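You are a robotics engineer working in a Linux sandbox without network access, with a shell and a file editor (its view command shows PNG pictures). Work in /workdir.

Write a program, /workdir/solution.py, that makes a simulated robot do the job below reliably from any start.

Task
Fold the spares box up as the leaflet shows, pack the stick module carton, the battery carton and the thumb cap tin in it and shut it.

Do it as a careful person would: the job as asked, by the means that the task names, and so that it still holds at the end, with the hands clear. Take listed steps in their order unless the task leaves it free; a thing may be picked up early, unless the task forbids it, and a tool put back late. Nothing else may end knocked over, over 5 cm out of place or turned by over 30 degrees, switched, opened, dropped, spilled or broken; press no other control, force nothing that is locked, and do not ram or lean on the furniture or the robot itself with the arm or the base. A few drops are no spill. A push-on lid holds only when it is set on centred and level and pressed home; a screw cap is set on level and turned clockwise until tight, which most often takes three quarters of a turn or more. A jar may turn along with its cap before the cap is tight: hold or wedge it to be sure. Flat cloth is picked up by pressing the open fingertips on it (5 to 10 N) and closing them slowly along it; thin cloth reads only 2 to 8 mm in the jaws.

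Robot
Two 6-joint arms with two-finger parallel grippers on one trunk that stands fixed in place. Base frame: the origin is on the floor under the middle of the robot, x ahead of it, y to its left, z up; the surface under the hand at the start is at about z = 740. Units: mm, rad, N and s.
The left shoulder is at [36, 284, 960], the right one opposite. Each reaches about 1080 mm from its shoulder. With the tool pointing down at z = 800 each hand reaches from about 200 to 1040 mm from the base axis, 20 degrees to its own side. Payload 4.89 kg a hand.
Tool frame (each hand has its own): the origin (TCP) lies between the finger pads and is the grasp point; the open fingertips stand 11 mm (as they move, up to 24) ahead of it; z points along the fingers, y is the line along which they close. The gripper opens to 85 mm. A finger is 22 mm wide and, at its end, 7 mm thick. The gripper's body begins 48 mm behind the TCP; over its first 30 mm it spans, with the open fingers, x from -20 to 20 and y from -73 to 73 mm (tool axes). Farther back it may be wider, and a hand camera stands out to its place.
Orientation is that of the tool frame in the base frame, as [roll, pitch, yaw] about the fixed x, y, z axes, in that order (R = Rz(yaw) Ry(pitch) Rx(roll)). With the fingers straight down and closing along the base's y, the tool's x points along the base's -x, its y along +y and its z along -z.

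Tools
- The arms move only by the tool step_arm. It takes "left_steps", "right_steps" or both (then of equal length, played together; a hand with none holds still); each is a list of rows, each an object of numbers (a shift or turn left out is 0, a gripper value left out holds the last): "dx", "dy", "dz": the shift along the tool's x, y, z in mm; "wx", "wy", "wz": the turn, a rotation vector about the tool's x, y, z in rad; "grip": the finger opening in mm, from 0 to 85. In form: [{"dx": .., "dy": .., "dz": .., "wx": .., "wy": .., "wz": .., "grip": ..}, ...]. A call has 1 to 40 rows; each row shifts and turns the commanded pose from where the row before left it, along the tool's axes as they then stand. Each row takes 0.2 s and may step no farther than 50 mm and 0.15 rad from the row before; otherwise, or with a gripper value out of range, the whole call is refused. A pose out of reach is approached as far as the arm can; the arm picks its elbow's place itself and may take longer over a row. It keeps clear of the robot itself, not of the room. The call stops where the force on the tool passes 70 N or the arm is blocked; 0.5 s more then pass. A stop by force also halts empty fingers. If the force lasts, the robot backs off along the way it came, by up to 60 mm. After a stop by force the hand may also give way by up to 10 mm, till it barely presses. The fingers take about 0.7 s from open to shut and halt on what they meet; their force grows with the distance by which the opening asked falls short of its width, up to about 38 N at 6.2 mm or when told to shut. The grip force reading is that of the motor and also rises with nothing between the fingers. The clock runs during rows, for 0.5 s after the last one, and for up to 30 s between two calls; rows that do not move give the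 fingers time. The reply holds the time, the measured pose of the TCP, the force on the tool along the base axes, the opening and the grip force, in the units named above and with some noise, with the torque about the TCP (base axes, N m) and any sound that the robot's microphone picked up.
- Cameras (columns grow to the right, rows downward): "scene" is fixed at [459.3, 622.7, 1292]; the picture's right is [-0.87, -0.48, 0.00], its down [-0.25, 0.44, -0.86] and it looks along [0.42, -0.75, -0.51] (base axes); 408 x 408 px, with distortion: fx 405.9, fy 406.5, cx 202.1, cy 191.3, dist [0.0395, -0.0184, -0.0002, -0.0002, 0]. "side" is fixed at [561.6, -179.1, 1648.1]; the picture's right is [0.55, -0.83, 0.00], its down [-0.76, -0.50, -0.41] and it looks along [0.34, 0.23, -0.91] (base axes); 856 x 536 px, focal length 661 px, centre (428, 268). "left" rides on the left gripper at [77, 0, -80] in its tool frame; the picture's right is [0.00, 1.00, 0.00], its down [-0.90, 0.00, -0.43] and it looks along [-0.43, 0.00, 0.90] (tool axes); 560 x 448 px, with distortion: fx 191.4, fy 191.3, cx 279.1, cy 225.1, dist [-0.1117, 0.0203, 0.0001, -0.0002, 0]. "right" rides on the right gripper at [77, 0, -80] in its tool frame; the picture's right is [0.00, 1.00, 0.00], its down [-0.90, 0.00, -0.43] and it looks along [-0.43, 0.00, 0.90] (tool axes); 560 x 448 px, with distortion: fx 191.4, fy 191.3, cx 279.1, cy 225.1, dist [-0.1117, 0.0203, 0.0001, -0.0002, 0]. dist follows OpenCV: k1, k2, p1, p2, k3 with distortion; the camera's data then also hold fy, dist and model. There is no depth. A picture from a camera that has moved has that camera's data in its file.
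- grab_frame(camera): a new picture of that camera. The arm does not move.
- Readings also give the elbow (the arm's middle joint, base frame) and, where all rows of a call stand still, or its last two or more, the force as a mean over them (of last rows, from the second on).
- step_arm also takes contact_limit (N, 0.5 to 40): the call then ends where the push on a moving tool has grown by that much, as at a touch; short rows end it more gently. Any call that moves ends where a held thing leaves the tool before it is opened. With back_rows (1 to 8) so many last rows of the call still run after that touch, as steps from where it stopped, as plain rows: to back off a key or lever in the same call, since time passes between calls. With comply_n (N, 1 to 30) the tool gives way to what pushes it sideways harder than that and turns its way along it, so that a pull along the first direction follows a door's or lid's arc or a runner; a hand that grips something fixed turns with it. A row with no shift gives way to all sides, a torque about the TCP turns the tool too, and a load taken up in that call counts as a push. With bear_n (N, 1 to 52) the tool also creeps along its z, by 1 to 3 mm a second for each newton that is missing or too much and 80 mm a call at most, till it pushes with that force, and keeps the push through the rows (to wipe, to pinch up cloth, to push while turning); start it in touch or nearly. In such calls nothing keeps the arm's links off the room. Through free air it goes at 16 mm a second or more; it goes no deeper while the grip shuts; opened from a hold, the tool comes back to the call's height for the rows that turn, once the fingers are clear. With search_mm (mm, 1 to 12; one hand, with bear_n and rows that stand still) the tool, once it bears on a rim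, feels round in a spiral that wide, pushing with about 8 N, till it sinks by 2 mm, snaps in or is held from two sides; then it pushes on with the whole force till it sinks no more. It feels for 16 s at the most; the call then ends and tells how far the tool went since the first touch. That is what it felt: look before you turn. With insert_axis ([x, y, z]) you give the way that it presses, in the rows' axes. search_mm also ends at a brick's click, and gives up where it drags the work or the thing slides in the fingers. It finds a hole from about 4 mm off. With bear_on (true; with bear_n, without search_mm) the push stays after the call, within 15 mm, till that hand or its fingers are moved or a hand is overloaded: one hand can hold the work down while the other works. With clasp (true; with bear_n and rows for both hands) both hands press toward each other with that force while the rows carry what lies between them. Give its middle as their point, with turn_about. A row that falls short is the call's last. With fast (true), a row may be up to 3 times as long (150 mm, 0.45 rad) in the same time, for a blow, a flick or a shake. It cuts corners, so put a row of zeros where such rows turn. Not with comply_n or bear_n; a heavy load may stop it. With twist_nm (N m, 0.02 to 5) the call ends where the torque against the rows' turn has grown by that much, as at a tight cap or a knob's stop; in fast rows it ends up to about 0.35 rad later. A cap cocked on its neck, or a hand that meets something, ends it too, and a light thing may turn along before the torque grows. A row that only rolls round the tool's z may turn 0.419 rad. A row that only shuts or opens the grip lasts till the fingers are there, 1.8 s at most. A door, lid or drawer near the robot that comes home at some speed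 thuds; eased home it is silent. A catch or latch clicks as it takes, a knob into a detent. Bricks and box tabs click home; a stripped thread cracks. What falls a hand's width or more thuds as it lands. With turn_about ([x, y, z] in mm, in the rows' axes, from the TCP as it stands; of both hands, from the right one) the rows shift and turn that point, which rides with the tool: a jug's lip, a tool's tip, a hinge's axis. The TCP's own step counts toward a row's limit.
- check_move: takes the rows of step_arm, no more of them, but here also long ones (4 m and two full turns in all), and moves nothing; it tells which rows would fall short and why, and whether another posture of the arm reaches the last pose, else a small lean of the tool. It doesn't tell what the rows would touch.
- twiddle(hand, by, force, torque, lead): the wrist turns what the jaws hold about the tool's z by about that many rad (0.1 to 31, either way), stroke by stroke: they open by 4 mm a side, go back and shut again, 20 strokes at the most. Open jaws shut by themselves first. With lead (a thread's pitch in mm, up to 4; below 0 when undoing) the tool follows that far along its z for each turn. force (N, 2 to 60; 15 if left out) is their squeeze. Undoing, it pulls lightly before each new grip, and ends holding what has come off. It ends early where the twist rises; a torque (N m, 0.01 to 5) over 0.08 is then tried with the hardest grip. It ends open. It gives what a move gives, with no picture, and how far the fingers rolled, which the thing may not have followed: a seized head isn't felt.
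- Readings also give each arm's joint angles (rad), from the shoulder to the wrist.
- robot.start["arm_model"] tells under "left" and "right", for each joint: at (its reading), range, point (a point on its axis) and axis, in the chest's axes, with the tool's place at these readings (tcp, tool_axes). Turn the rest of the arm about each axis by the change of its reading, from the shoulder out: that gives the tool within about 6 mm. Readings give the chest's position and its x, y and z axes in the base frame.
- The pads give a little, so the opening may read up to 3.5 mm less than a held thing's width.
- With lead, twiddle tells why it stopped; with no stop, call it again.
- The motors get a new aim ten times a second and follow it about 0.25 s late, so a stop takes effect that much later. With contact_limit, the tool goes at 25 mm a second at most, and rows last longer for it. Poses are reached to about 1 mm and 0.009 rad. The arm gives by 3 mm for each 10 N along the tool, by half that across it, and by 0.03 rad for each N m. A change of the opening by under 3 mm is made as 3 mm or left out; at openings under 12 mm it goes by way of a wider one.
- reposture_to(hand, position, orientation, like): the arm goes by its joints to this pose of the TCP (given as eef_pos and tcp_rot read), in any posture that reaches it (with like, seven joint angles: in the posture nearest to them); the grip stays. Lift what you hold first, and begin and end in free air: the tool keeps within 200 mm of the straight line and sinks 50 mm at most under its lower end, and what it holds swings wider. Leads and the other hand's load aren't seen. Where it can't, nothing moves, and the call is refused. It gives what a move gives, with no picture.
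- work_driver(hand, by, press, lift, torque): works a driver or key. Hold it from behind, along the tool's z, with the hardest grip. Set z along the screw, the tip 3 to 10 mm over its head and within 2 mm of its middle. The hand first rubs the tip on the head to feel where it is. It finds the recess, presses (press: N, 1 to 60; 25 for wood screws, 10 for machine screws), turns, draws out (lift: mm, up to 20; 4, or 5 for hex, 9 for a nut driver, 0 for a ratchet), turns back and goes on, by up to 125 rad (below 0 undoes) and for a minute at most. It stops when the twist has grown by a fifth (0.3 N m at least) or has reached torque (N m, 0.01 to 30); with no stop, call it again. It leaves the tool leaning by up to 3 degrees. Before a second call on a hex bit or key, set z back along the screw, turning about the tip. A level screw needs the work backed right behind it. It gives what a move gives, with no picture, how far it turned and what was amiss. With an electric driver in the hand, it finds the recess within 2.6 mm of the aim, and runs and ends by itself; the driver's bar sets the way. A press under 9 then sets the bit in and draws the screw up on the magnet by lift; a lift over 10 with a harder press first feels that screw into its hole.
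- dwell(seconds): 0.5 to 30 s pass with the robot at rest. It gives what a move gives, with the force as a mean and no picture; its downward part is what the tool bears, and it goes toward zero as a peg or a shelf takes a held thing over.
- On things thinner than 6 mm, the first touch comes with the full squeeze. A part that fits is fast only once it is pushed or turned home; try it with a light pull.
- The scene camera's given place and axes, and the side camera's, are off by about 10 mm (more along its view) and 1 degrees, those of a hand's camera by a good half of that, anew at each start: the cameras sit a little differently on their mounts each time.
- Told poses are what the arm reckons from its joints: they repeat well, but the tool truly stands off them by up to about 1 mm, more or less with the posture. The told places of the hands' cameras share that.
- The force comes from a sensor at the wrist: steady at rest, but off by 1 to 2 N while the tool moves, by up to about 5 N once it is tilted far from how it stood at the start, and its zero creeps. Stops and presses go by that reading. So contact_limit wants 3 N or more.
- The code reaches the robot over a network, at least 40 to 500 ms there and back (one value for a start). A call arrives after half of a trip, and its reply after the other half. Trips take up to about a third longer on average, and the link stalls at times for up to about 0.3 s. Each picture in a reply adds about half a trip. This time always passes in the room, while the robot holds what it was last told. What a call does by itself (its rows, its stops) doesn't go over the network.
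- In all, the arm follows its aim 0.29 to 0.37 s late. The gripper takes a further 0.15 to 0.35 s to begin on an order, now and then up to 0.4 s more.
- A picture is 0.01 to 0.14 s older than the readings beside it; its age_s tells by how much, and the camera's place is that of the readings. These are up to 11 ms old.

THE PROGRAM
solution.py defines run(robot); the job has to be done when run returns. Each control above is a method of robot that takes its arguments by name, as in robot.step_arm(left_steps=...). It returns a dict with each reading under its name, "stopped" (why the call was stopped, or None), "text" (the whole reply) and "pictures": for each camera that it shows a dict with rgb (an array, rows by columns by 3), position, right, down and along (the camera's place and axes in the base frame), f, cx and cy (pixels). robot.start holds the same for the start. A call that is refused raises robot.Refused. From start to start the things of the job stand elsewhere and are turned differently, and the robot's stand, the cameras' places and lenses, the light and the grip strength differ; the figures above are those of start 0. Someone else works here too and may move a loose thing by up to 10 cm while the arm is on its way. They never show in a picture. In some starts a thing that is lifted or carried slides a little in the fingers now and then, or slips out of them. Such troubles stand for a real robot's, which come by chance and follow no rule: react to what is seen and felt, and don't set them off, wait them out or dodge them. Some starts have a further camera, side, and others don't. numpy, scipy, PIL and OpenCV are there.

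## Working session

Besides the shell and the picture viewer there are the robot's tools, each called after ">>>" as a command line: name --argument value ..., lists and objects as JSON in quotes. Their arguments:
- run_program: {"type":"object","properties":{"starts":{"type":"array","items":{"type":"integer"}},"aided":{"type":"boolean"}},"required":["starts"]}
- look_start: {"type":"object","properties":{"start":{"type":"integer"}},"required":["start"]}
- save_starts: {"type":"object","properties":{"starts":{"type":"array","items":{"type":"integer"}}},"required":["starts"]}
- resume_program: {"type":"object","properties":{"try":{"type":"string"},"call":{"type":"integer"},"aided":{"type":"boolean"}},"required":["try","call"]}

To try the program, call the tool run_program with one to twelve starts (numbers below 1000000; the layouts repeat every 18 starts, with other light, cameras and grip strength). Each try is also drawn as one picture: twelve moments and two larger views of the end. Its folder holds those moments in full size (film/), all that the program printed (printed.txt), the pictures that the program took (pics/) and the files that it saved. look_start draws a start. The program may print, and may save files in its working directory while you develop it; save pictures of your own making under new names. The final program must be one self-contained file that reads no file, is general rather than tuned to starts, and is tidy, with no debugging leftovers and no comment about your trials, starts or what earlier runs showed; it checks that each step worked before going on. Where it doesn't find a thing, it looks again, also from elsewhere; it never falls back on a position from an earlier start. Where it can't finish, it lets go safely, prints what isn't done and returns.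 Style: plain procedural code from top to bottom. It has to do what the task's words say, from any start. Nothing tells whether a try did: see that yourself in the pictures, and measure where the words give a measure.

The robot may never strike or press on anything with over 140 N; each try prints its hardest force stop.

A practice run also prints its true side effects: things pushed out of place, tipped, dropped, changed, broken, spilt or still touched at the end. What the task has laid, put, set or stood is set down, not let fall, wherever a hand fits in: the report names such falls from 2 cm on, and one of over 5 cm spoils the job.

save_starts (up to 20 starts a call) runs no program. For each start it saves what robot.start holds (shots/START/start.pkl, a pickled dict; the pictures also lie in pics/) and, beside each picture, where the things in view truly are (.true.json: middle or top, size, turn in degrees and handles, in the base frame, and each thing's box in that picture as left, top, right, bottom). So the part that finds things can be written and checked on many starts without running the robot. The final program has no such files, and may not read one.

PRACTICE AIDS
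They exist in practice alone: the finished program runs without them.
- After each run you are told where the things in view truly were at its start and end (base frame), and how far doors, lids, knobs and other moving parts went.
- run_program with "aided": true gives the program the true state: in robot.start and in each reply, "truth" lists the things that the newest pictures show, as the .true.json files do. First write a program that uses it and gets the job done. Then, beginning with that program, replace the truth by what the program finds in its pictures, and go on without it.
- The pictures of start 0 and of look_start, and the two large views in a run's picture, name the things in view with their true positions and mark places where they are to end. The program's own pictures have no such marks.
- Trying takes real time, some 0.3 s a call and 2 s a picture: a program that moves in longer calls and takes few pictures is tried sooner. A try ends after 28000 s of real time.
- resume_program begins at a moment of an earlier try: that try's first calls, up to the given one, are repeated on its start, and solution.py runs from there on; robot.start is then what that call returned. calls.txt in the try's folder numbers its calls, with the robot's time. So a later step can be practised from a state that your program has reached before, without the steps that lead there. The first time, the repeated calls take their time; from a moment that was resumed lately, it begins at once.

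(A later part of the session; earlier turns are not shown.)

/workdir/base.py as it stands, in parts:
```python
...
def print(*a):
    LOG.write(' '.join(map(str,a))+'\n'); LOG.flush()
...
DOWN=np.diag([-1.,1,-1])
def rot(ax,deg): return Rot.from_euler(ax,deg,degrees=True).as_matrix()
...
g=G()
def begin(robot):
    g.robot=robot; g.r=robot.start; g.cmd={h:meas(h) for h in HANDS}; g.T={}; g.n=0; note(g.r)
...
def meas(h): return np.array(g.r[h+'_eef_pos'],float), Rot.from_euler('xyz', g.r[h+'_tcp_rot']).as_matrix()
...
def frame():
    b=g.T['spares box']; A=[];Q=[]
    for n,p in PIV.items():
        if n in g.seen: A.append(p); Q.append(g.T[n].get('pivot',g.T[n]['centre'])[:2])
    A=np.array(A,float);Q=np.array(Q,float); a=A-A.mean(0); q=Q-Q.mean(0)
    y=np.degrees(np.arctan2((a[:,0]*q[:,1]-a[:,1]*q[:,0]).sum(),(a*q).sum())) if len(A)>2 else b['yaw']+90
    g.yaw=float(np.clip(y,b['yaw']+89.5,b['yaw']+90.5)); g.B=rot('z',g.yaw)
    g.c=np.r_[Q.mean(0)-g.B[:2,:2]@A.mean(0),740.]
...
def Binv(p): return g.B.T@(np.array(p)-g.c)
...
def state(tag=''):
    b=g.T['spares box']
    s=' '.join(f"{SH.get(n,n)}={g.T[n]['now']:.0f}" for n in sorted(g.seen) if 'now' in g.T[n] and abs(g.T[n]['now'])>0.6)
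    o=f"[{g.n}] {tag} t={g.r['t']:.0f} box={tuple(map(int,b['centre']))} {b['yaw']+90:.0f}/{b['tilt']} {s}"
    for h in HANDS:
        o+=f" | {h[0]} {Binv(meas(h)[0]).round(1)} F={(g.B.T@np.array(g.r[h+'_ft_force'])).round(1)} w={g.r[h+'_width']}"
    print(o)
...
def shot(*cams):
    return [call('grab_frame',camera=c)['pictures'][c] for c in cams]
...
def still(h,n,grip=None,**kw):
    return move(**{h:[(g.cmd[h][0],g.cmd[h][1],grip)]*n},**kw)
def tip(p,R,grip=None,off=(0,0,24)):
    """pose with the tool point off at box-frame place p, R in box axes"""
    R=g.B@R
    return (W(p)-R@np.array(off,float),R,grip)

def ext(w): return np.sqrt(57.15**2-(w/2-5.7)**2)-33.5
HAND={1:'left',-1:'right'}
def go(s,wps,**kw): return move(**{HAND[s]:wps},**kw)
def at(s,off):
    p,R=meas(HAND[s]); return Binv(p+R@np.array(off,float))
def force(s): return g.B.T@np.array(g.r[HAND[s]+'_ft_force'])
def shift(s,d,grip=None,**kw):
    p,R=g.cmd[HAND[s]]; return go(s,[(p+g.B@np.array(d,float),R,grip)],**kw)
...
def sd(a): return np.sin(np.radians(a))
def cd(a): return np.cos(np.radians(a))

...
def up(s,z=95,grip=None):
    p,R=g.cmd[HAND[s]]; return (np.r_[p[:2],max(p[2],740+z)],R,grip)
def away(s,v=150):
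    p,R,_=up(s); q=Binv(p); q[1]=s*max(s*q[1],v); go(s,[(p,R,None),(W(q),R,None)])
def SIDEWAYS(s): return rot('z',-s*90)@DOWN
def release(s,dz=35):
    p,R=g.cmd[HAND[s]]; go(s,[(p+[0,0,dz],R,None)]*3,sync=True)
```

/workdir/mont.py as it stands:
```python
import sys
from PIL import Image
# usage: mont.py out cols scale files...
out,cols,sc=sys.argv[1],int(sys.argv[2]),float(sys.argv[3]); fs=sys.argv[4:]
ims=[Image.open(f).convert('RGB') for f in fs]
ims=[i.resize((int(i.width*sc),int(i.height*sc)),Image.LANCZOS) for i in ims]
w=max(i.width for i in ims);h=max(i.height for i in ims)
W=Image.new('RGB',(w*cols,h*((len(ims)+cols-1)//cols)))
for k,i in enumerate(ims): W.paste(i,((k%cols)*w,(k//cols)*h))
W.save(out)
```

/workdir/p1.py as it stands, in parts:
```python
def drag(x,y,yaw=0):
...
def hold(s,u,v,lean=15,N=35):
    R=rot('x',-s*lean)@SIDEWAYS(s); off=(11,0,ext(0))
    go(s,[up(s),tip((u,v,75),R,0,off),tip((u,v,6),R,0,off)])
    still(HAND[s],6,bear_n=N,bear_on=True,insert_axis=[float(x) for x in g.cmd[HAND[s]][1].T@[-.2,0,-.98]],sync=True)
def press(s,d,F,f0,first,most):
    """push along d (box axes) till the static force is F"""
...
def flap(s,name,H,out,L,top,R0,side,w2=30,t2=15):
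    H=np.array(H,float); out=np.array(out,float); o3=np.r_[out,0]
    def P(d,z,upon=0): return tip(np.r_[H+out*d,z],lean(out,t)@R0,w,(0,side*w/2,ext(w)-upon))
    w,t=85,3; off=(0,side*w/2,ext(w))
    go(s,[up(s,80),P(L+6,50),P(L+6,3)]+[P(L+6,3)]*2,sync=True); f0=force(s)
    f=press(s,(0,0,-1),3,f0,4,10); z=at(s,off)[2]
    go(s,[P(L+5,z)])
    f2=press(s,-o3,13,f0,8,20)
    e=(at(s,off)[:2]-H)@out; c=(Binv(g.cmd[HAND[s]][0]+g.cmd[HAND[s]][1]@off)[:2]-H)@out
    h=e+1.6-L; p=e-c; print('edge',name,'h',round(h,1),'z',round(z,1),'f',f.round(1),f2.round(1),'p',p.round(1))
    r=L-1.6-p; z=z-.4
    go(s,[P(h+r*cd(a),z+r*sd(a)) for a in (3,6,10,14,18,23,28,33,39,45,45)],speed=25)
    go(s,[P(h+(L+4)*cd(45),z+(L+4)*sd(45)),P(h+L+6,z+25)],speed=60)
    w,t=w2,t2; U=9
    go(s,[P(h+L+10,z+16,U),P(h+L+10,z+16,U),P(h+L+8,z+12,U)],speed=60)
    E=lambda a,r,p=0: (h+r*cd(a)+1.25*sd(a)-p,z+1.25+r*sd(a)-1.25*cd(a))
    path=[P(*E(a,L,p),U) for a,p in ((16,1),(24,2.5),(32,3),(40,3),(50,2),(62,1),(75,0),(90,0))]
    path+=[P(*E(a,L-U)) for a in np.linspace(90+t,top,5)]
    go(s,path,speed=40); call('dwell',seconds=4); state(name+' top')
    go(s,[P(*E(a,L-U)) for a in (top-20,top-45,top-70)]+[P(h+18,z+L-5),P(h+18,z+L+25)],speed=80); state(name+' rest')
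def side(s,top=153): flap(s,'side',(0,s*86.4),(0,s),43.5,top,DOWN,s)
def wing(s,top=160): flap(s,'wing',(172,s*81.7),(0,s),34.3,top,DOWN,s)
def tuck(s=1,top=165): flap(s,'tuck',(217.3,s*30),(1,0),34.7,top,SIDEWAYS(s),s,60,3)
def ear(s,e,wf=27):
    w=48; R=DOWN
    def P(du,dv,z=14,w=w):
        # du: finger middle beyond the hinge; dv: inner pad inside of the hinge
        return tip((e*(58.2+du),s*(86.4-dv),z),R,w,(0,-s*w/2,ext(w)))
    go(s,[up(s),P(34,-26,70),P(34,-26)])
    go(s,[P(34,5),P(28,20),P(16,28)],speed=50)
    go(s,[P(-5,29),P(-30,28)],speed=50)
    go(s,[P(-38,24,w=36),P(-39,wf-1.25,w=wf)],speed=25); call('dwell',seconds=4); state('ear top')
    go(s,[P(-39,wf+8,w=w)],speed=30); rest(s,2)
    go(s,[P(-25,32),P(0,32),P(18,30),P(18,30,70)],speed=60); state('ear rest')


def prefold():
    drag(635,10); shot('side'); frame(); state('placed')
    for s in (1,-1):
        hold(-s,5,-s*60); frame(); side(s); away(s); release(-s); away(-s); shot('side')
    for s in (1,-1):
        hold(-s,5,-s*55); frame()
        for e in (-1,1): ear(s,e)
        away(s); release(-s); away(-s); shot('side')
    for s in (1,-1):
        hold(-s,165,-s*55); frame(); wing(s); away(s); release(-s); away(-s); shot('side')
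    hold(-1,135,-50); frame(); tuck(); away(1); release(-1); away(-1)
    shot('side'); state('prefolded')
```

```bash
cd /workdir && ./L | grep -v "ear top" | sed 's/Lbe=[-0-9]* \(.*\)Rbe=[-0-9]* \(.*\)| l/\1\2| l/' | cut -c1-230
```

```text
drag err [-116.   -12.6] 17.5
[3] dragged t=12 box=(644, 14, 741) -5/0 Rbe=1 Rfe=1 | l [-132.1   57.9   26.1] F=[ 4.8  0.6 11.2] w=0.0 | r [ -63.1 -146.7   26.1] F=[ 3.5  2.2 11.7] w=0.0
drag err [-7.8 -4. ] 4.7
[7] dragged t=18 box=(638, 11, 741) -2/0 Rbe=1 Rfe=1 | l [  1.6 104.5  25.9] F=[ 4.5  1.7 10.3] w=0.0 | r [  20.6 -110.3   26.1] F=[-2.9  4.2 13.4] w=0.0
drag err [-2.4 -0.4] 1.5
[10] placed t=22 box=(637, 10, 741) -1/0 Rbe=1 Rfe=1 | l [  0.4 150.   93.6] F=[-0.1  0.2 -0.2] w=0.0 | r [  -0.4 -150.    93.2] F=[-0.5 -0.2  0.2] w=0.0
edge side h -16.6 z 0.3 f 2.8 2.8 p 0.7
[26] side top t=59 box=(638, 11, 741) -1/0 Rbe=1 Rfe=1 | l [ 0.6 30.8 44.2] F=[ 0.1 -0.2 -1.1] w=30.4 | r [  3.2 -55.3  27.6] F=[-1.  -1.7 35.2] w=0.0
[27] side rest t=62 box=(638, 11, 741) -1/0 Rbe=1 Rfe=1 | l [ 0.7 79.1 94.1] F=[-0.4 -0.3 -0.9] w=30.4 | r [  3.2 -55.2  27.6] F=[-0.8 -1.6 35.6] w=0.0
edge side h 0.4 z 0.5 f 3.7 11.2 p 3.6
[43] side top t=103 box=(637, 11, 741) -2/0 Rbe=-24 Rfe=-24 Rs=145 | l [ 6.2 56.2 27.3] F=[-0.8  1.6 36.2] w=0.0 | r [ -0.3 -49.2  47.9] F=[-1.2 -5.   8.3] w=30.0
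[44] side rest t=105 box=(637, 11, 741) -2/0 Rbe=-9 Rfe=-9 Rs=83 | l [ 6.2 56.1 27.3] F=[-1.1  1.9 36.8] w=0.0 | r [ -0.5 -96.3  94.9] F=[-0.5 -0.9 -0.8] w=29.6
[58] ear rest t=141 box=(636, 11, 741) -1/0 Rbe=-9 Rfe=-9 Rs=83 | l [-77.2  80.5  90. ] F=[-0.1  0.1  0. ] w=48.3 | r [  4.5 -50.5  27.4] F=[ 0.  -1.4 35.9] w=0.0
[66] ear rest t=161 box=(636, 11, 741) -2/0 Rbe=-9 Rfe=-9 Rs=83 | l [75.4 80.8 91.1] F=[-0.1  0.1 -0.2] w=48.1 | r [  4.5 -50.3  27.4] F=[ 0.2 -0.8 35.9] w=0.0
[80] ear rest t=198 box=(635, 11, 741) -2/0 fw=-2 Rbe=-9 Rfe=90 Rs=80 | l [ 4.8 50.1 27.2] F=[-0.6  0.2 34.2] w=0.0 | r [-77.8 -80.5  90. ] F=[-0.5 -0.6 -0.4] w=48.1
[88] ear rest t=218 box=(635, 11, 741) -1/0 fw=-2 Rbe=86 Rfe=89 Rs=78 | l [ 4.9 49.9 27.2] F=[-0.2 -0.4 33.9] w=0.0 | r [ 75.3 -80.8  90.7] F=[-0.5 -0.2 -0.4] w=48.7
edge wing h 2.4 z -0.1 f 3.0 10.9 p 3.8
[104] wing top t=257 box=(634, 11, 742) -1/0 fw=-2 Lw=156 Rbe=86 Rfe=89 Rs=78 | l [172.8  52.6  37.6] F=[-0.2  0.1  2.9] w=30.0 | r [164.3 -51.8  27.7] F=[ 1.6 -0.7 34.4] w=0.0
[105] wing rest t=260 box=(634, 11, 742) -1/0 fw=-2 Lw=91 Rbe=86 Rfe=89 Rs=78 | l [172.3  93.4  84.3] F=[-0.3 -0.3 -0.5] w=30.0 | r [164.3 -51.8  27.7] F=[ 1.3 -0.5 34.2] w=0.0
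edge wing h 1.9 z 0.3 f 4.2 12.7 p 5.0
[125] wing top t=306 box=(632, 11, 742) -1/0 fw=-2 Lw=91 Rbe=86 Rfe=89 Rw=156 Rs=78 | l [166.4  50.9  27. ] F=[ 0.8  1.3 34.6] w=0.0 | r [172.6 -52.   37.9] F=[ 0.1 -0.5  3.8] w=29.6
[126] wing rest t=308 box=(632, 11, 742) -1/0 fw=-2 Lw=91 Rbe=86 Rfe=89 Rw=91 Rs=78 | l [166.4  50.9  27. ] F=[ 0.3  1.4 34.8] w=0.0 | r [171.3 -93.3  84.4] F=[-0.7  0.1 -0.2] w=29.6
edge tuck h -0.5 z -0.5 f 2.5 11.9 p 4.5
[143] tuck top t=348 box=(629, 9, 742) 0/0 fw=-2 Lw=91 tk=156 Rbe=86 Rfe=89 Rw=91 Rs=78 | l [163.7  29.8  31.3] F=[-0.2 -0.3  3.7] w=60.5 | r [134.3 -45.5  27.6] F=[-1.9 -1.4 35.2] w=0.0
[144] tuck rest t=350 box=(629, 9, 742) 0/0 fw=-2 Lw=91 tk=91 Rbe=86 Rfe=89 Rw=91 Rs=78 | l [205.4  29.9  78.4] F=[-0.4 -0.  -0.8] w=60.5 | r [134.3 -45.5  27.6] F=[-1.2 -1.  34.5] w=0.0
[148] prefolded t=356 box=(628, 9, 742) 0/0 Lw=91 tk=91 Rbe=86 Rfe=89 Rw=91 Rs=78 | l [207.1 149.5  94.7] F=[ 0.   0.  -0.3] w=60.5 | r [ 131.5 -149.9   96.1] F=[-0.3  0.3  0.2] w=0.0
[150] held t=365 box=(628, 9, 741) 0/0 fw=-2 Lw=91 Rbe=86 Rfe=89 Rw=91 Rs=78 | l [212.5 147.6  95.6] F=[-0.3 -0.3 -0.1] w=60.5 | r [30.3  0.2 27.6] F=[-1.8 -4.8 35.1] w=0.0
   ! hand gap 0.7
[152] fw 60 t=373 box=(628, 9, 741) 0/0 fw=-1 Rbe=86 Rfe=89 Rs=78 | l [-132.     0.1   71.6] F=[-1.9  0.8  0.8] w=38.4 | r [30.3  0.4 27.6] F=[-1.8 -4.  35.3] w=0.0
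[153] th 30 t=376 box=(628, 9, 741) 0/0 fw=-1 Rbe=86 Rfe=89 Rs=78 | l [-79.7   0.7  81.7] F=[-1.6  0.8  0.9] w=38.4 | r [30.3  0.4 27.6] F=[-1.7 -4.2 35.6] w=0.0
[154] th 90 t=378 box=(628, 9, 741) 0/0 fw=-1 Rbe=86 Rfe=89 Rs=78 | l [-54.3   0.3  61. ] F=[-1.5  0.5  0.8] w=38.4 | r [30.3  0.5 27.6] F=[-1.7 -3.6 35. ] w=0.0
[156] th 110 t=380 box=(628, 9, 741) 0/0 fw=-1 Rbe=86 Rfe=89 Rs=78 | l [-50.6  -0.1  53.8] F=[-0.7  0.5  0.6] w=35.3 | r [30.4  0.5 27.6] F=[-1.4 -3.8 35. ] w=0.0
   ! hand gap 0.1
   > left hand out of reach, approached as far as the arm can: row 2 (row 2: the arm would meet the other arm; short by 3.0 mm and 0.07 rad)
[157] th 130 t=382 box=(628, 9, 741) 0/0 fw=-1 Rbe=86 Rfe=89 Rs=78 | l [-50.8   0.4  53. ] F=[-1.4  0.6  0.8] w=31.3 | r [30.4  0.5 27.6] F=[-0.8 -4.  34.8] w=0.0
   ! hand gap -2.2
   > left hand out of reach, approached as far as the arm can: row 1 (row 1: the arm would meet the other arm; short by 5.0 mm and 0.087 rad)
[158] th 150 t=383 box=(628, 9, 741) 0/0 fw=-1 Rbe=86 Rfe=89 Rs=78 | l [-50.5   0.8  52.5] F=[-1.1 -0.   0.7] w=24.4 | r [30.4  0.6 27.6] F=[-1.2 -3.8 34.9] w=0.0
   ! hand gap -2.2
[159] th 165 t=385 box=(628, 9, 741) 0/0 fw=-1 Rbe=86 Rfe=89 Rs=78 | l [-52.9   0.7  48.9] F=[-0.6  0.1  0.5] w=17.2 | r [30.4  0.6 27.6] F=[-1.4 -3.9 35. ] w=0.0
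   ! hand gap 2.3
[160] pinch t=387 box=(628, 9, 741) 0/0 fw=-1 Rbe=86 Rfe=89 Rs=78 | l [-55.9   0.5  47.3] F=[-0.3  0.1  0.2] w=8.8 | r [30.4  0.6 27.6] F=[-1.6 -3.6 35. ] w=0.0
0.1
   ! hand gap 4.5
[162] open t=390 box=(628, 9, 741) 0/0 fw=-1 Rbe=86 Rfe=89 Rs=78 | l [-56.4   0.2  46.8] F=[-0.2  0.3  0.4] w=29.6 | r [30.4  0.7 27.6] F=[-1.6 -3.7 35. ] w=0.0
   ! hand gap 4.5
[163] up t=392 box=(628, 9, 741) 0/0 fw=-1 Rbe=86 Rfe=89 Rs=78 | l [-66.5  -0.1 105.9] F=[-0.3  0.3  0. ] w=29.6 | r [30.4  0.7 27.6] F=[-1.2 -3.8 34.9] w=0.0
[168] end t=398 box=(628, 9, 741) 0/0 fw=-1 Rbe=86 Rfe=89 Rw=91 Rs=78 | l [-65.5 150.5 106.2] F=[-0.3  0.1  0.5] w=29.6 | r [  28.7 -149.8   95.2] F=[-0.9 -0.5  1.1] w=0.0
```

```bash
cd /workdir && cat > r.py <<'EOF'
def run(robot):
    begin(robot); shot('side'); frame(); s=1; w=38
    def P(p,t,w,y=0,upon=0):
        return tip((p[0],0,p[1]),rot('y',-t)@SIDEWAYS(s),w,(0,s*(w/2+y),ext(w)-upon))
    H=np.array([-61.7,1.25]); D=lambda a: np.array([-cd(a),sd(a)])
    state('start'); shot('left')
    for a,r in ((0,92),(2,90),(5,89),(10,88),(15,88),(22,87),(30,87)):
        go(s,[P(H+D(a)*r,30,w,7,12)]*2,speed=50); state(f'{a} {r}'); print('    ',[g.T[n]['now'] for n in ('front wall','wall top','inner wall')])
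        if a in (0,5,15): shot('left','side')
EOF
cat base.py p1.py p2.py r.py > solution.py
```

```text
(no output)
```

>>> resume_program --try "017_start0" --call 151 --aided true

```text
start 0: the program ran to its end; ended at 384 s after 15 calls; force stops 0; side effects: spares box is still touched; picture: runs/018_start0/film.png
truly, at the start (base frame, mm): spares box middle [751.0, 23.0, 741.0], turned -108.0 degrees; stick module carton middle [963.0, 133.0, 750.0], turned -105.0 degrees; spares box inside top [753.0, 22.0, 743.0], turned -108.0 degrees; battery carton middle [943.0, 207.0, 749.0], turned -95.0 degrees; thumb cap tin middle [1022.0, -175.0, 750.0], turned -63.0 degrees; spares box right side middle [718.0, -81.0, 741.0], turned to 0.0 degrees (shut 90.0, open 0.0); spares box inner wall middle [624.0, 63.0, 741.0], turned to -0.0 degrees (shut 90.0, open 0.0); spares box right front ear middle [637.0, -55.0, 741.0], turned to -0.0 degrees (shut 90.0, open 0.0); spares box left front ear middle [702.0, 151.0, 741.0], turned to -0.0 degrees (shut 90.0, open 0.0); spares box wall top middle [648.0, 55.0, 741.0], turned to -0.0 degrees (shut 90.0, open 0.0); spares box right back ear middle [797.0, -105.0, 741.0], turned to 0.0 degrees (shut 90.0, open 0.0); spares box front wall middle [672.0, 48.0, 741.0], turned to -0.0 degrees (shut 90.0, open 0.0); spares box right lid wing middle [878.0, -120.0, 741.0], turned to 0.0 degrees (shut 90.0, open 0.0); spares box left side middle [784.0, 126.0, 741.0], turned to 0.0 degrees (shut 90.0, open 0.0); spares box back wall middle [830.0, -2.0, 741.0], turned to -0.0 degrees (shut 90.0, open 0.0); spares box lid middle [905.0, -26.0, 741.0], turned to -0.0 degrees (shut 90.0, open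 0.0)
truly, at the end (base frame, mm): spares box middle [628.0, 9.0, 741.0], turned -90.0 degrees; stick module carton middle [963.0, 133.0, 750.0], turned -105.0 degrees; spares box inside top [630.0, 9.0, 743.0], turned -90.0 degrees; battery carton middle [943.0, 207.0, 749.0], turned -95.0 degrees; thumb cap tin middle [1022.0, -175.0, 750.0], turned -63.0 degrees; spares box inner wall middle [495.0, 10.0, 740.0], turned to 0.6 degrees (shut 90.0, open 0.0); spares box back wall middle [711.0, 9.0, 741.0], turned to 0.2 degrees (shut 90.0, open 0.0); spares box wall top middle [520.0, 10.0, 741.0], turned to 0.3 degrees (shut 90.0, open 0.0); spares box right back ear middle [687.0, -59.0, 768.0], turned to 86.3 degrees (shut 90.0, open 0.0); spares box front wall middle [545.0, 10.0, 741.0], turned to -1.1 degrees (shut 90.0, open 0.0); spares box right side middle [627.0, -82.0, 763.0], turned to 77.6 degrees (shut 90.0, open 0.0); spares box right front ear middle [569.0, -55.0, 768.0], turned to 89.3 degrees (shut 90.0, open 0.0); spares box left side middle [629.0, 117.0, 742.0], turned to 0.4 degrees (shut 90.0, open 0.0); spares box left back ear middle [711.0, 116.0, 742.0], turned to 0.5 degrees (shut 90.0, open 0.0); spares box lid middle [789.0, 8.0, 742.0], turned to 0.1 degrees (shut 90.0, open 0.0); spares box left front ear middle [543.0, 118.0, 742.0], turned to 0.2 degrees (shut 90.0, open 0.0)
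truly, parts that move: spares box right side turns from 90 (shut) to 0 (open) degrees: 0 at the start, -0.1 to 144.8 on the way, 77.6 at the end; spares box inner wall turns from 90 (shut) to 0 (open) degrees: -0 at the start, -0.5 to 3.4 on the way, 0.6 at the end; spares box right front ear turns from 90 (shut) to 0 (open) degrees: -0 at the start, -24.2 to 154.1 on the way, 89.3 at the end; spares box left front ear turns from 90 (shut) to 0 (open) degrees: -0 at the start, -0 to 0.3 on the way, 0.2 at the end; spares box wall top turns from 90 (shut) to 0 (open) degrees: -0 at the start, -0.7 to 4.1 on the way, 0.3 at the end; spares box right back ear turns from 90 (shut) to 0 (open) degrees: 0 at the start, -24.2 to 150.4 on the way, 86.3 at the end; spares box front wall turns from 90 (shut) to 0 (open) degrees: -0 at the start, -2.4 to 7.1 on the way, -1.1 at the end; spares box right lid wing turns from 90 (shut) to 0 (open) degrees: 0 at the start, 0 to 156.4 on the way, 90.9 at the end
```

```bash
cd /workdir && ./L | sed 's/| r .*//' ; python3 mont.py v/a.png 2 1.0 $(ls runs/018*/pics/*left.png | tail -4)
```

```text
[1] start t=369 box=(628, 9, 741) 0/0 fw=-1 Rbe=86 Rfe=89 Rs=78 | l [-193.4    0.9   -3.9] F=[-1.4  1.1  1.2] w=38.4 
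[3] 0 92 t=372 box=(628, 9, 741) 0/0 fw=-2 Rbe=86 Rfe=89 Rs=78 wt=-1 | l [-181.     0.5   -2.5] F=[-4.7  2.2  0.9] w=38.9 
     [-2.4, -0.7, -0.5]
[6] 2 90 t=374 box=(628, 9, 741) 0/0 fw=-1 Rbe=86 Rfe=89 Rs=78 wt=-1 | l [-179.3    0.3    0. ] F=[-4.8  1.6  0.5] w=39.3 
     [-1.1, -0.7, -0.5]
[7] 5 89 t=376 box=(628, 9, 741) 0/0 fw=1 Rbe=86 Rfe=89 Rs=78 | l [-178.     0.1    4.7] F=[-4.8  2.3  0.5] w=39.3 
     [1.1, 0.3, 0.1]
[10] 10 88 t=378 box=(628, 9, 741) 0/0 fw=4 iw=2 Rbe=86 Rfe=89 Rs=78 wt=2 | l [-176.6    0.4   12.3] F=[-4.7  0.6  0.5] w=39.3 
     [3.8, 2.2, 1.8]
[11] 15 88 t=379 box=(628, 9, 741) 0/0 fw=7 iw=3 Rbe=86 Rfe=89 Rs=78 wt=4 | l [-174.2   -0.    20.3] F=[-4.7  0.4  0.5] w=39.7 
     [7.1, 4.1, 3.4]
[14] 22 87 t=382 box=(628, 9, 741) 0/0 fw=-1 Rbe=86 Rfe=89 Rs=78 | l [-169.3   -0.1   29.3] F=[-2.1  0.8  0.9] w=38.4 
     [-1.1, 0.3, 0.6]
[15] 30 87 t=383 box=(628, 9, 741) 0/0 fw=-1 Rbe=86 Rfe=89 Rs=78 | l [-164.2    0.    40.8] F=[-1.5  1.   0.8] w=38.4 
     [-1.1, 0.3, 0.6]
```

View /workdir/v/a.png

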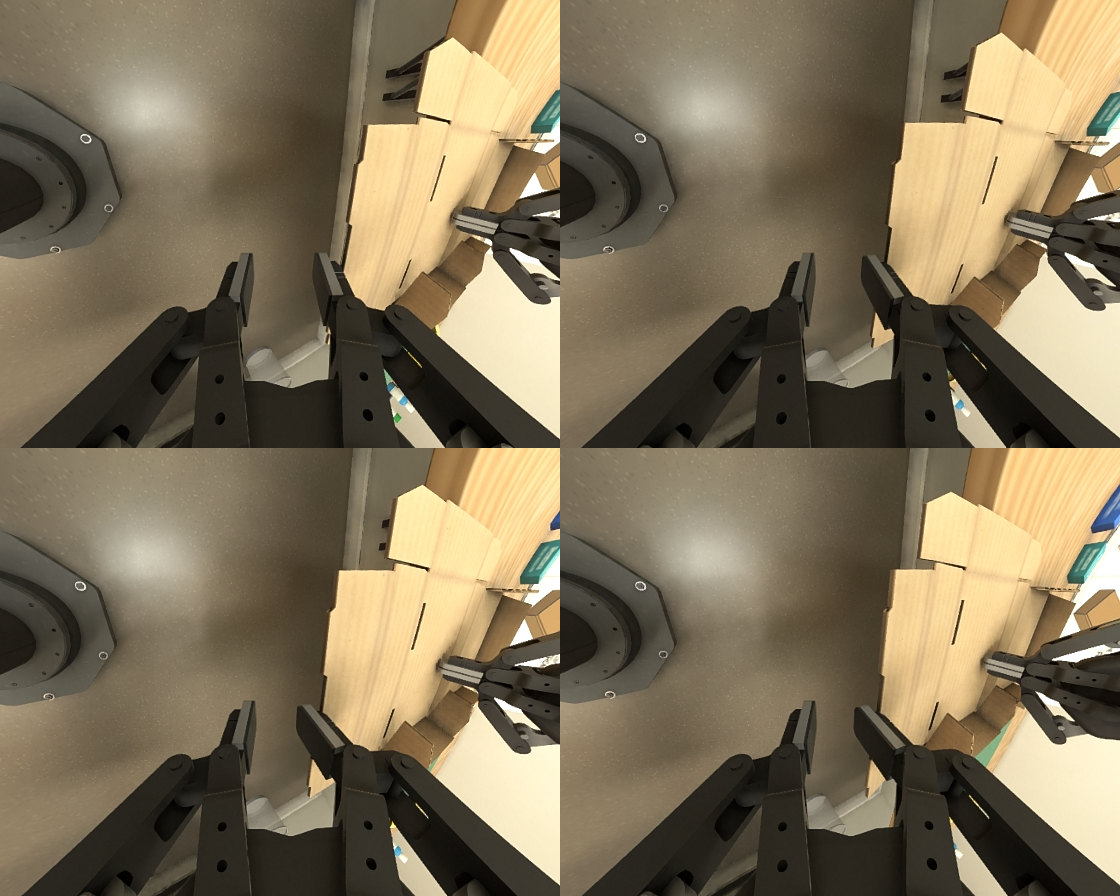

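```bash
cd /workdir
cat > r.py <<'EOF'
def run(robot):
    begin(robot); shot('side'); frame(); s=1; off=(0,42.5,ext(85))
    def pr(t): print(t,at(s,off).round(1),force(s).round(1),g.r['left_width'],g.T['left side']['now'],g.T['left side']['centre'],(Rot.from_matrix(meas('left')[1]@(g.B@DOWN).T).as_rotvec()*57.3).round(1))
    pr('start'); p0,R=g.cmd['left']
    for rep,steps in enumerate(([8,12,16],[3,4,5,6,7,8,9,10,12],[8,12],[6,9,12])):
        for d in steps:
            go(s,[(p0+g.B@[0,-d,0],R,None)]*2,speed=20); pr(d)
            if rep==0 and d==8: shot('left')
        go(s,[(p0+[0,0,6],R,None),(p0,R,None),(p0,R,None)]); pr('back')
EOF
cat base.py p1.py p2.py r.py > solution.py
```

```text
(no output)
```

>>> resume_program --try "017_start0" --call 15 --aided true

```text
start 0: the program ran to its end; ended at 66 s after 23 calls; force stops 0; side effects: spares box is still touched; picture: runs/019_start0/film.png
truly, at the start (base frame, mm): spares box middle [751.0, 23.0, 741.0], turned -108.0 degrees; stick module carton middle [963.0, 133.0, 750.0], turned -105.0 degrees; spares box inside top [753.0, 22.0, 743.0], turned -108.0 degrees; battery carton middle [943.0, 207.0, 749.0], turned -95.0 degrees; thumb cap tin middle [1022.0, -175.0, 750.0], turned -63.0 degrees; spares box right side middle [718.0, -81.0, 741.0], turned to 0.0 degrees (shut 90.0, open 0.0); spares box inner wall middle [624.0, 63.0, 741.0], turned to -0.0 degrees (shut 90.0, open 0.0); spares box right front ear middle [637.0, -55.0, 741.0], turned to -0.0 degrees (shut 90.0, open 0.0); spares box left front ear middle [702.0, 151.0, 741.0], turned to -0.0 degrees (shut 90.0, open 0.0); spares box wall top middle [648.0, 55.0, 741.0], turned to -0.0 degrees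 (shut 90.0, open 0.0); spares box right back ear middle [797.0, -105.0, 741.0], turned to 0.0 degrees (shut 90.0, open 0.0); spares box front wall middle [672.0, 48.0, 741.0], turned to -0.0 degrees (shut 90.0, open 0.0); spares box right lid wing middle [878.0, -120.0, 741.0], turned to 0.0 degrees (shut 90.0, open 0.0); spares box left side middle [784.0, 126.0, 741.0], turned to 0.0 degrees (shut 90.0, open 0.0); spares box back wall middle [830.0, -2.0, 741.0], turned to -0.0 degrees (shut 90.0, open 0.0); spares box lid middle [905.0, -26.0, 741.0], turned to -0.0 degrees (shut 90.0, open 0.0)
truly, at the end (base frame, mm): spares box middle [638.0, 9.0, 741.0], turned -92.0 degrees; stick module carton middle [963.0, 133.0, 750.0], turned -105.0 degrees; spares box inside top [640.0, 9.0, 743.0], turned -92.0 degrees; battery carton middle [943.0, 207.0, 749.0], turned -95.0 degrees; thumb cap tin middle [1022.0, -175.0, 750.0], turned -63.0 degrees; spares box left side middle [641.0, 117.0, 742.0], turned to 1.5 degrees (shut 90.0, open 0.0); spares box right side middle [635.0, -99.0, 742.0], turned to 0.5 degrees (shut 90.0, open 0.0); spares box left back ear middle [723.0, 115.0, 742.0], turned to 0.5 degrees (shut 90.0, open 0.0); spares box left front ear middle [555.0, 119.0, 742.0], turned to 0.2 degrees (shut 90.0, open 0.0); spares box right back ear middle [718.0, -101.0, 742.0], turned to 1.3 degrees (shut 90.0, open 0.0); spares box back wall middle [721.0, 7.0, 741.0], turned to 0.1 degrees (shut 90.0, open 0.0); spares box front wall middle [555.0, 11.0, 741.0], turned to 0.1 degrees (shut 90.0, open 0.0); spares box right front ear middle [550.0, -97.0, 742.0], turned to 0.7 degrees (shut 90.0, open 0.0); spares box wall top middle [530.0, 12.0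, 741.0], turned to -0.0 degrees (shut 90.0, open 0.0); spares box inner wall middle [505.0, 13.0, 741.0], turned to -0.0 degrees (shut 90.0, open 0.0); spares box left lid wing middle [804.0, 102.0, 742.0], turned to 0.0 degrees (shut 90.0, open 0.0)
truly, parts that move: spares box right side turns from 90 (shut) to 0 (open) degrees: 0 at the start, -0.1 to 0.5 on the way, 0.5 at the end; spares box inner wall turns from 90 (shut) to 0 (open) degrees: -0 at the start, -0 to -0 on the way, -0 at the end; spares box right front ear turns from 90 (shut) to 0 (open) degrees: -0 at the start, -0 to 0.8 on the way, 0.7 at the end; spares box left front ear turns from 90 (shut) to 0 (open) degrees: -0 at the start, -0 to 0.3 on the way, 0.2 at the end; spares box wall top turns from 90 (shut) to 0 (open) degrees: -0 at the start, -0 to -0 on the way, -0 at the end; spares box right back ear turns from 90 (shut) to 0 (open) degrees: 0 at the start, 0 to 1.3 on the way, 1.3 at the end; spares box front wall turns from 90 (shut) to 0 (open) degrees: -0 at the start, -0 to 0.2 on the way, 0.1 at the end; spares box right lid wing turns from 90 (shut) to 0 (open) degrees: 0 at the start, 0 to 0 on the way, 0 at the end
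```

```bash
cd /workdir && ./L | sed 's/| r .*//'; sed -n 11,24p runs/017_start0/calls.txt
```

```text
start [ -0.7 135.5   0.2] [0.9 0.  3. ] 85.3 0.0 [640.0, 119.0, 741.0] [-2.7  0.1  0. ]
8 [ -0.4 129.3   0. ] [-0.2  5.5  4.1] 85.7 -0.0 [640.0, 119.0, 741.0] [-2.5  0.2  0.1]
12 [ -0.3 128.9   0. ] [ 0.2 16.4  2.6] 85.7 0.0 [640.0, 119.0, 741.0] [-2.2  0.2  0.1]
16 [ -0.4 126.9  -0.1] [ 0.2 23.4  3.4] 85.7 0.0 [640.0, 117.0, 741.0] [-1.9  0.2  0.2]
back [ -0.6 135.3   0.1] [-0.2  0.1  3. ] 85.3 0.9 [640.0, 117.0, 742.0] [-2.7  0.1  0.1]
3 [ -0.6 132.6   0.2] [-0.5  2.1  3.7] 85.3 0.9 [640.0, 117.0, 742.0] [-2.6  0.1  0.2]
4 [ -0.6 132.1   0.2] [-1.1  2.4  4.1] 85.3 0.9 [640.0, 117.0, 742.0] [-2.6  0.1  0.1]
5 [ -0.5 131.6   0.2] [-0.8  2.5  3.7] 85.3 0.9 [640.0, 117.0, 742.0] [-2.6  0.1  0.2]
6 [ -0.5 129.9   0. ] [-0.7  2.2  3.6] 85.3 0.9 [640.0, 117.0, 742.0] [-2.6  0.1  0.1]
7 [ -0.4 129.4   0. ] [-0.8  2.3  4. ] 85.3 0.9 [640.0, 117.0, 742.0] [-2.6  0.1  0.1]
8 [ -0.6 127.8   0.4] [0.8 3.1 1.9] 85.3 0.8 [640.0, 117.0, 742.0] [-2.7  0.1  0.1]
9 [ -0.6 127.8   0.4] [0.8 3.3 1.7] 85.3 0.8 [640.0, 117.0, 742.0] [-2.7  0.1  0.1]
10 [ -0.6 127.6   0.3] [0.5 8.2 2. ] 85.7 0.7 [640.0, 117.0, 742.0] [-2.5  0.1  0.1]
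12 [ -0.6 127.5   0.4] [-0.3 13.7  2. ] 85.7 0.8 [640.0, 117.0, 742.0] [-2.3  0.2  0.2]
back [ -0.5 135.3   0.2] [-1.1 -0.6  2.4] 85.3 1.2 [640.0, 117.0, 742.0] [-2.8  0.1  0.2]
8 [ -0.8 128.    0.2] [-0.3  2.1  3.4] 85.3 1.2 [640.0, 117.0, 742.0] [-2.6  0.1  0.1]
12 [ -0.8 127.6   0.3] [-0.7 13.3  2.1] 85.7 1.2 [641.0, 117.0, 742.0] [-2.3  0.2  0.2]
back [ -0.9 135.6   0.3] [-1.2 -0.6  3. ] 85.3 1.4 [641.0, 117.0, 742.0] [-2.8  0.2  0.2]
6 [ -0.3 129.7   0.1] [-0.7  0.7  1.7] 85.3 1.4 [641.0, 117.0, 742.0] [-2.8  0.2  0.1]
9 [ -0.8 127.7   0.2] [-1.8  4.7  1.8] 85.3 1.4 [641.0, 117.0, 742.0] [-2.6  0.2  0.2]
12 [ -0.9 127.4   0.1] [-0.7 12.8  1.9] 85.7 1.4 [641.0, 117.0, 742.0] [-2.4  0.2  0.2]
back [ -0.6 135.5   0.1] [-0.9 -0.   2.3] 85.3 1.5 [641.0, 117.0, 742.0] [-2.8  0.2  0.1]
11 25.4 s step_arm
12 27.6 s step_arm
13 32.3 s step_arm
14 33.7 s step_arm
15 35.0 s step_arm
16 36.1 s step_arm
17 37.7 s step_arm
18 39.2 s step_arm
19 40.7 s step_arm
20 42.1 s step_arm
21 43.6 s step_arm
22 46.7 s step_arm
23 48.2 s step_arm
24 50.1 s step_arm
```

```bash
cd /workdir && cat > r.py <<'EOF'
def run(robot):
    begin(robot); shot('side'); frame(); s=1; off=(0,42.5,ext(85))
    def pr(t): print(t,at(s,off).round(1),force(s).round(1),g.r['left_width'],g.T['left side']['now'],g.T['left side']['centre'],(Rot.from_matrix(meas('left')[1]@(g.B@DOWN).T).as_rotvec()*57.3).round(1))
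    pr('start'); print(robot.start['text'][:900]); shot('left'); p0,R=g.cmd['left']
    for d in (1,2,3,5):
        go(s,[(p0+g.B@[0,-d,0],R,None)]*2,speed=20); pr(d)
EOF
cat base.py p1.py p2.py r.py > solution.py
```

```text
(no output)
```

>>> resume_program --try "017_start0" --call 17 --aided true

```text
start 0: the program ran to its end; ended at 44 s after 6 calls; force stops 0; side effects: spares box is still touched; spares box left side is still touched; picture: runs/020_start0/film.png
truly, at the start (base frame, mm): spares box middle [751.0, 23.0, 741.0], turned -108.0 degrees; stick module carton middle [963.0, 133.0, 750.0], turned -105.0 degrees; spares box inside top [753.0, 22.0, 743.0], turned -108.0 degrees; battery carton middle [943.0, 207.0, 749.0], turned -95.0 degrees; thumb cap tin middle [1022.0, -175.0, 750.0], turned -63.0 degrees; spares box right side middle [718.0, -81.0, 741.0], turned to 0.0 degrees (shut 90.0, open 0.0); spares box inner wall middle [624.0, 63.0, 741.0], turned to -0.0 degrees (shut 90.0, open 0.0); spares box right front ear middle [637.0, -55.0, 741.0], turned to -0.0 degrees (shut 90.0, open 0.0); spares box left front ear middle [702.0, 151.0, 741.0], turned to -0.0 degrees (shut 90.0, open 0.0); spares box wall top middle [648.0, 55.0, 741.0], turned to -0.0 degrees (shut 90.0, open 0.0); spares box right back ear middle [797.0, -105.0, 741.0], turned to 0.0 degrees (shut 90.0, open 0.0); spares box front wall middle [672.0, 48.0, 741.0], turned to -0.0 degrees (shut 90.0, open 0.0); spares box right lid wing middle [878.0, -120.0, 741.0], turned to 0.0 degrees (shut 90.0, open 0.0); spares box left side middle [784.0, 126.0, 741.0], turned to 0.0 degrees (shut 90.0, open 0.0); spares box back wall middle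 [830.0, -2.0, 741.0], turned to -0.0 degrees (shut 90.0, open 0.0); spares box lid middle [905.0, -26.0, 741.0], turned to -0.0 degrees (shut 90.0, open 0.0)
truly, at the end (base frame, mm): spares box middle [637.0, 11.0, 741.0], turned -91.0 degrees; stick module carton middle [963.0, 133.0, 750.0], turned -105.0 degrees; spares box inside top [639.0, 11.0, 743.0], turned -91.0 degrees; battery carton middle [943.0, 207.0, 749.0], turned -95.0 degrees; thumb cap tin middle [1022.0, -175.0, 750.0], turned -63.0 degrees; spares box left side middle [640.0, 119.0, 741.0], turned to -0.0 degrees (shut 90.0, open 0.0); spares box right side middle [635.0, -98.0, 741.0], turned to 0.3 degrees (shut 90.0, open 0.0); spares box left back ear middle [723.0, 116.0, 742.0], turned to 0.6 degrees (shut 90.0, open 0.0); spares box left front ear middle [555.0, 121.0, 742.0], turned to 0.3 degrees (shut 90.0, open 0.0); spares box right back ear middle [717.0, -99.0, 742.0], turned to 1.3 degrees (shut 90.0, open 0.0); spares box back wall middle [721.0, 8.0, 741.0], turned to 0.1 degrees (shut 90.0, open 0.0); spares box front wall middle [554.0, 13.0, 741.0], turned to 0.2 degrees (shut 90.0, open 0.0); spares box right front ear middle [549.0, -95.0, 742.0], turned to 0.7 degrees (shut 90.0, open 0.0); spares box wall top middle [529.0, 13.0, 741.0], turned to -0.0 degrees (shut 90.0, open 0.0); spares box inner wall middle [505.0, 14.0, 742.0], turned to -0.0 degrees (shut 90.0, open 0.0); spares box left lid wing middle [804.0, 104.0, 742.0], turned to 0.0 degrees (shut 90.0, open 0.0)
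truly, parts that move: spares box right side turns from 90 (shut) to 0 (open) degrees: 0 at the start, 0 to 0.3 on the way, 0.3 at the end; spares box inner wall turns from 90 (shut) to 0 (open) degrees: -0 at the start, -0 to -0 on the way, -0 at the end; spares box right front ear turns from 90 (shut) to 0 (open) degrees: -0 at the start, -0 to 0.7 on the way, 0.7 at the end; spares box left front ear turns from 90 (shut) to 0 (open) degrees: -0 at the start, -0 to 0.3 on the way, 0.3 at the end; spares box wall top turns from 90 (shut) to 0 (open) degrees: -0 at the start, -0 to -0 on the way, -0 at the end; spares box right back ear turns from 90 (shut) to 0 (open) degrees: 0 at the start, 0 to 1.3 on the way, 1.3 at the end; spares box front wall turns from 90 (shut) to 0 (open) degrees: -0 at the start, -0 to 0.2 on the way, 0.2 at the end; spares box right lid wing turns from 90 (shut) to 0 (open) degrees: 0 at the start, 0 to 0 on the way, 0 at the end
```

```bash
cd /workdir && ./L | sed 's/| r .*//'
```

```text
start [  0.6 127.6   2.6] [-0.4  2.6  3.5] 85.3 -0.0 [640.0, 119.0, 741.0] [-2.6  0.1  0.1]
t: 37.7
left_eef_pos: [640.3, 96.2, 754.8]
left_tcp_rot: [-3.096, 0.0, 3.117]
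left_ft_force: [-0.3, 2.6, 3.5]
left_wrist_torque: [0.15, -0.03, 0.02]
left_width: 85.3
left_finger_force: 0.4
left_joint angles: [0.29, 0.714, 0.0, 1.674, 2.4, 1.527, 0.265]
left_elbow: [325.1, 333.9, 1280.9]
right_eef_pos: [638.9, -45.1, 767.6]
right_tcp_rot: [-3.124, 0.262, -1.59]
right_ft_force: [-1.0, -2.4, 35.7]
right_still pressing with: 35
right_wrist_torque: [-0.2, 0.02, 0.0]
right_width: 0.0
right_finger_force: 27.7
right_joint angles: [0.291, 0.712, 0.0, 1.695, 2.505, 1.328, -1.244]
right_elbow: [323.9, -333.1, 1281.9]
left joints allow a turn about the tool's z of: [3.316, -2.793]
chest position: [-0.9, 0.1, 959.9]
chest axes: [[1.0, 0.0, 0.0009], [0.0, 1.0, 0.0], [-0.0009, 0.0, 1.0]]
1 [  0.8 126.6   2.9] [-0.8  2.5  3.3] 85.3 -0.0 [640.0, 119.0, 741.0] [-2.6  0.2  0.1]
2 [  0.6 125.1   3.1] [0.5 2.3 3.2] 85.3 -0.0 [640.0, 119.0, 741.0] [-2.6  0.1 -0. ]
3 [  1.  124.1   3. ] [-0.1  2.4  3. ] 85.3 -0.0 [640.0, 119.0, 741.0] [-2.6  0.2  0.1]
5 [  0.6 122.6   2.7] [0.  2.2 3.5] 85.3 -0.0 [640.0, 119.0, 741.0] [-2.6  0.2  0. ]
```

```bash
cd /workdir
python3 - <<'EOF'
s=open('/workdir/p1.py').read()
a=s.index("    w,t=85,3; off="); b=s.index("    go(s,[P(h+(L+4)*cd(45)")
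s=s[:a]+'''    w,t=85,3; off=(0,side*w/2,ext(w)); h=0
    go(s,[up(s,80),P(L+6,50)])
    for k in range(5):
        go(s,[P(L+6,12),P(L+6,3)]+[P(L+6,3)]*2,sync=True); f0=force(s)
        f=press(s,(0,0,-1),4,f0,4,10); z=at(s,off)[2]
        go(s,[P(L+6,z-1.2)])
        f2=press(s,-o3,13,f0,9,17)
        e=(at(s,off)[:2]-H)@out; c=(Binv(g.cmd[HAND[s]][0]+g.cmd[HAND[s]][1]@off)[:2]-H)@out
        h=e+1.6-L; p=e-c; print('edge',name,'h',round(h,1),'z',round(z,1),'f',f.round(1),f2.round(1),'p',p.round(1),'z',at(s,off)[2].round(1))
        if f2<9: shift(s,(0,0,8)); continue
        r=L-1.6-p; z=z-.4
        go(s,[P(h+r*cd(a),z+r*sd(a)) for a in (3,6,10,14,18,23,28,33,39,45,45)],speed=25)
        if np.linalg.norm(force(s)-f0)>5: break
        print('slipped'); go(s,[P(L+6,z+L*sd(45))])
'''+s[b:]
s=s.replace("def side(s,top=153)","def side(s,top=160)")
s=s.replace("    w=48; R=DOWN","    w=42; R=DOWN").replace("P(-38,24,w=36)","P(-36,27,w=32)").replace("P(34,-26,70),P(34,-26)","P(34,-22,70),P(34,-22)").replace("P(-39,wf+8,w=w)","P(-39,wf+6,w=w)")
s=s[:s.index('def prefold')]+'''def tray():
    drag(635,10); shot('side'); frame(); state('placed')
    for s in (1,-1):
        hold(-s,5,-s*60); frame(); side(s); away(s); release(-s); away(-s); shot('side')
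    for s in (1,-1):
        hold(-s,5,-s*55); frame()
        for e in (-1,1): ear(s,e)
        away(s); release(-s); away(-s); shot('side')
def lidflaps():
    for s in (1,-1):
        hold(-s,165,-s*55); frame(); wing(s); away(s); release(-s); away(-s); shot('side')
    hold(-1,135,-50); frame(); tuck(); away(1); release(-1); away(-1)
    shot('side'); state('prefolded')
'''
open('/workdir/p1.py','w').write(s)
EOF
cat > p2.py <<'EOF'
def holdback(s,u=25,N=35):
    R=rot('y',25)@rot('z',-s*168)@DOWN; off=(0,0,ext(0))
    go(s,[up(s,110),tip((u,s*150,90),R,0,off),tip((u,0,80),R,0,off),tip((u,0,10),R,0,off)])
    still(HAND[s],6,bear_n=N,bear_on=True,insert_axis=[float(x) for x in g.cmd[HAND[s]][1].T@[-.2,0,-.98]],sync=True); state('held')
def front(s):
    def P(p,t,x,upon=0): return tip((p[0],0,p[1]),rot('y',-t)@DOWN,0,(x,0,ext(0)-upon))
    H=np.array([-61.7,1.25]); D=lambda a: np.array([-cd(a),sd(a)])
    go(s,[up(s,110,0),tip((-120,s*150,90),DOWN,0),P((-172,70),35,-11,14),P((-168,0),35,-11,14)]+[P((-168,0),35,-11,14)]*2,sync=True)
    go(s,[P(H+D(a)*r,35,-11,14) for a,r in ((0,92),(5,90),(15,89),(30,88),(45,87),(60,86))],speed=50); state('fw 60')
    def C(th,r):
        t1=min(th*.8,90); h2=H+D(90)*42.9+D(90+t1)*6.9
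        return h2+D(90+th)*r+D(th)*1.25
    go(s,[P(H+D(a)*r,32,-11) for a,r in ((78,76),(95,80))]+[P(C(30,32),25,-11)],speed=50); state('th 30')
    go(s,[P(C(45,32),20,-11),P(C(60,33),15,-11),P(C(75,34),8,-11),P(C(90,36),0,-11)],speed=40); state('th 90'); shot('side')
    for th,r,t in ((105,18,-4),(120,22,-8),(135,26,-10),(150,29,-12),(165,30,-12),(175,30,-12),(182,30,-12),(190,30,-12),(198,30,-12)):
        go(s,[P(C(th,r),t,11)]*2,speed=25); state(f'th {th}')
        if np.linalg.norm(force(s))>25: break
    shot('side'); shift(s,(14,0,0),speed=30); state('off'); release(s,60); state('up')
EOF
cat > r.py <<'EOF'
def run(robot):
    begin(robot); frame(); tray()
    frame(); holdback(-1); frame(); front(1); away(1); release(-1,70); away(-1); shot('side','scene'); state('end')
EOF
cat base.py p1.py p2.py r.py > solution.py
```

```text
(no output)
```

>>> run_program --starts '[0]' --aided true

```text
start 0: the program ran to its end; ended at 275 s after 118 calls; force stops 0; side effects: none; picture: runs/021_start0/film.png
truly, at the start (base frame, mm): spares box middle [751.0, 23.0, 741.0], turned -108.0 degrees; stick module carton middle [963.0, 133.0, 750.0], turned -105.0 degrees; spares box inside top [753.0, 22.0, 743.0], turned -108.0 degrees; battery carton middle [943.0, 207.0, 749.0], turned -95.0 degrees; thumb cap tin middle [1022.0, -175.0, 750.0], turned -63.0 degrees; spares box right side middle [718.0, -81.0, 741.0], turned to 0.0 degrees (shut 90.0, open 0.0); spares box inner wall middle [624.0, 63.0, 741.0], turned to -0.0 degrees (shut 90.0, open 0.0); spares box right front ear middle [637.0, -55.0, 741.0], turned to -0.0 degrees (shut 90.0, open 0.0); spares box left front ear middle [702.0, 151.0, 741.0], turned to -0.0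 degrees (shut 90.0, open 0.0); spares box wall top middle [648.0, 55.0, 741.0], turned to -0.0 degrees (shut 90.0, open 0.0); spares box right back ear middle [797.0, -105.0, 741.0], turned to 0.0 degrees (shut 90.0, open 0.0); spares box front wall middle [672.0, 48.0, 741.0], turned to -0.0 degrees (shut 90.0, open 0.0); spares box right lid wing middle [878.0, -120.0, 741.0], turned to 0.0 degrees (shut 90.0, open 0.0); spares box left side middle [784.0, 126.0, 741.0], turned to 0.0 degrees (shut 90.0, open 0.0); spares box back wall middle [830.0, -2.0, 741.0], turned to -0.0 degrees (shut 90.0, open 0.0); spares box lid middle [905.0, -26.0, 741.0], turned to -0.0 degrees (shut 90.0, open 0.0)
truly, at the end (base frame, mm): spares box middle [635.0, 11.0, 741.0], turned -91.0 degrees; stick module carton middle [963.0, 133.0, 750.0], turned -105.0 degrees; spares box inside top [636.0, 11.0, 743.0], turned -91.0 degrees; battery carton middle [943.0, 207.0, 749.0], turned -95.0 degrees; thumb cap tin middle [1022.0, -175.0, 750.0], turned -63.0 degrees; spares box right side middle [632.0, -83.0, 762.0], turned to 71.0 degrees (shut 90.0, open 0.0); spares box right back ear middle [714.0, -91.0, 760.0], turned to -15.2 degrees (shut 90.0, open 0.0); spares box left front ear middle [555.0, 118.0, 758.0], turned to -28.6 degrees (shut 90.0, open 0.0); spares box left side middle [637.0, 104.0, 762.0], turned to 72.5 degrees (shut 90.0, open 0.0); spares box right front ear middle [549.0, -91.0, 758.0], turned to -23.3 degrees (shut 90.0, open 0.0); spares box inner wall middle [560.0, 13.0, 805.0], turned to 1.5 degrees (shut 90.0, open 0.0); spares box right lid wing middle [796.0, -91.0, 742.0], turned to 0.0 degrees (shut 90.0, open 0.0); spares box wall top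 middle [552.0, 13.0, 782.0], turned to 48.5 degrees (shut 90.0, open 0.0); spares box left back ear middle [719.0, 108.0, 760.0], turned to -17.0 degrees (shut 90.0, open 0.0); spares box back wall middle [718.0, 9.0, 742.0], turned to 0.1 degrees (shut 90.0, open 0.0); spares box front wall middle [562.0, 13.0, 760.0], turned to 59.3 degrees (shut 90.0, open 0.0)
truly, parts that move: spares box right side turns from 90 (shut) to 0 (open) degrees: 0 at the start, -0.1 to 152 on the way, 71 at the end; spares box inner wall turns from 90 (shut) to 0 (open) degrees: -0 at the start, -0 to 12.2 on the way, 1.5 at the end; spares box right front ear turns from 90 (shut) to 0 (open) degrees: -0 at the start, -49.5 to 0.8 on the way, -23.3 at the end; spares box left front ear turns from 90 (shut) to 0 (open) degrees: -0 at the start, -58.5 to 0.7 on the way, -28.6 at the end; spares box wall top turns from 90 (shut) to 0 (open) degrees: -0 at the start, -0 to 92 on the way, 48.5 at the end; spares box right back ear turns from 90 (shut) to 0 (open) degrees: 0 at the start, -49.4 to 0.9 on the way, -15.2 at the end; spares box front wall turns from 90 (shut) to 0 (open) degrees: -0 at the start, -0 to 103.5 on the way, 59.3 at the end; spares box right lid wing turns from 90 (shut) to 0 (open) degrees: 0 at the start, 0 to 0 on the way, 0 at the end
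```

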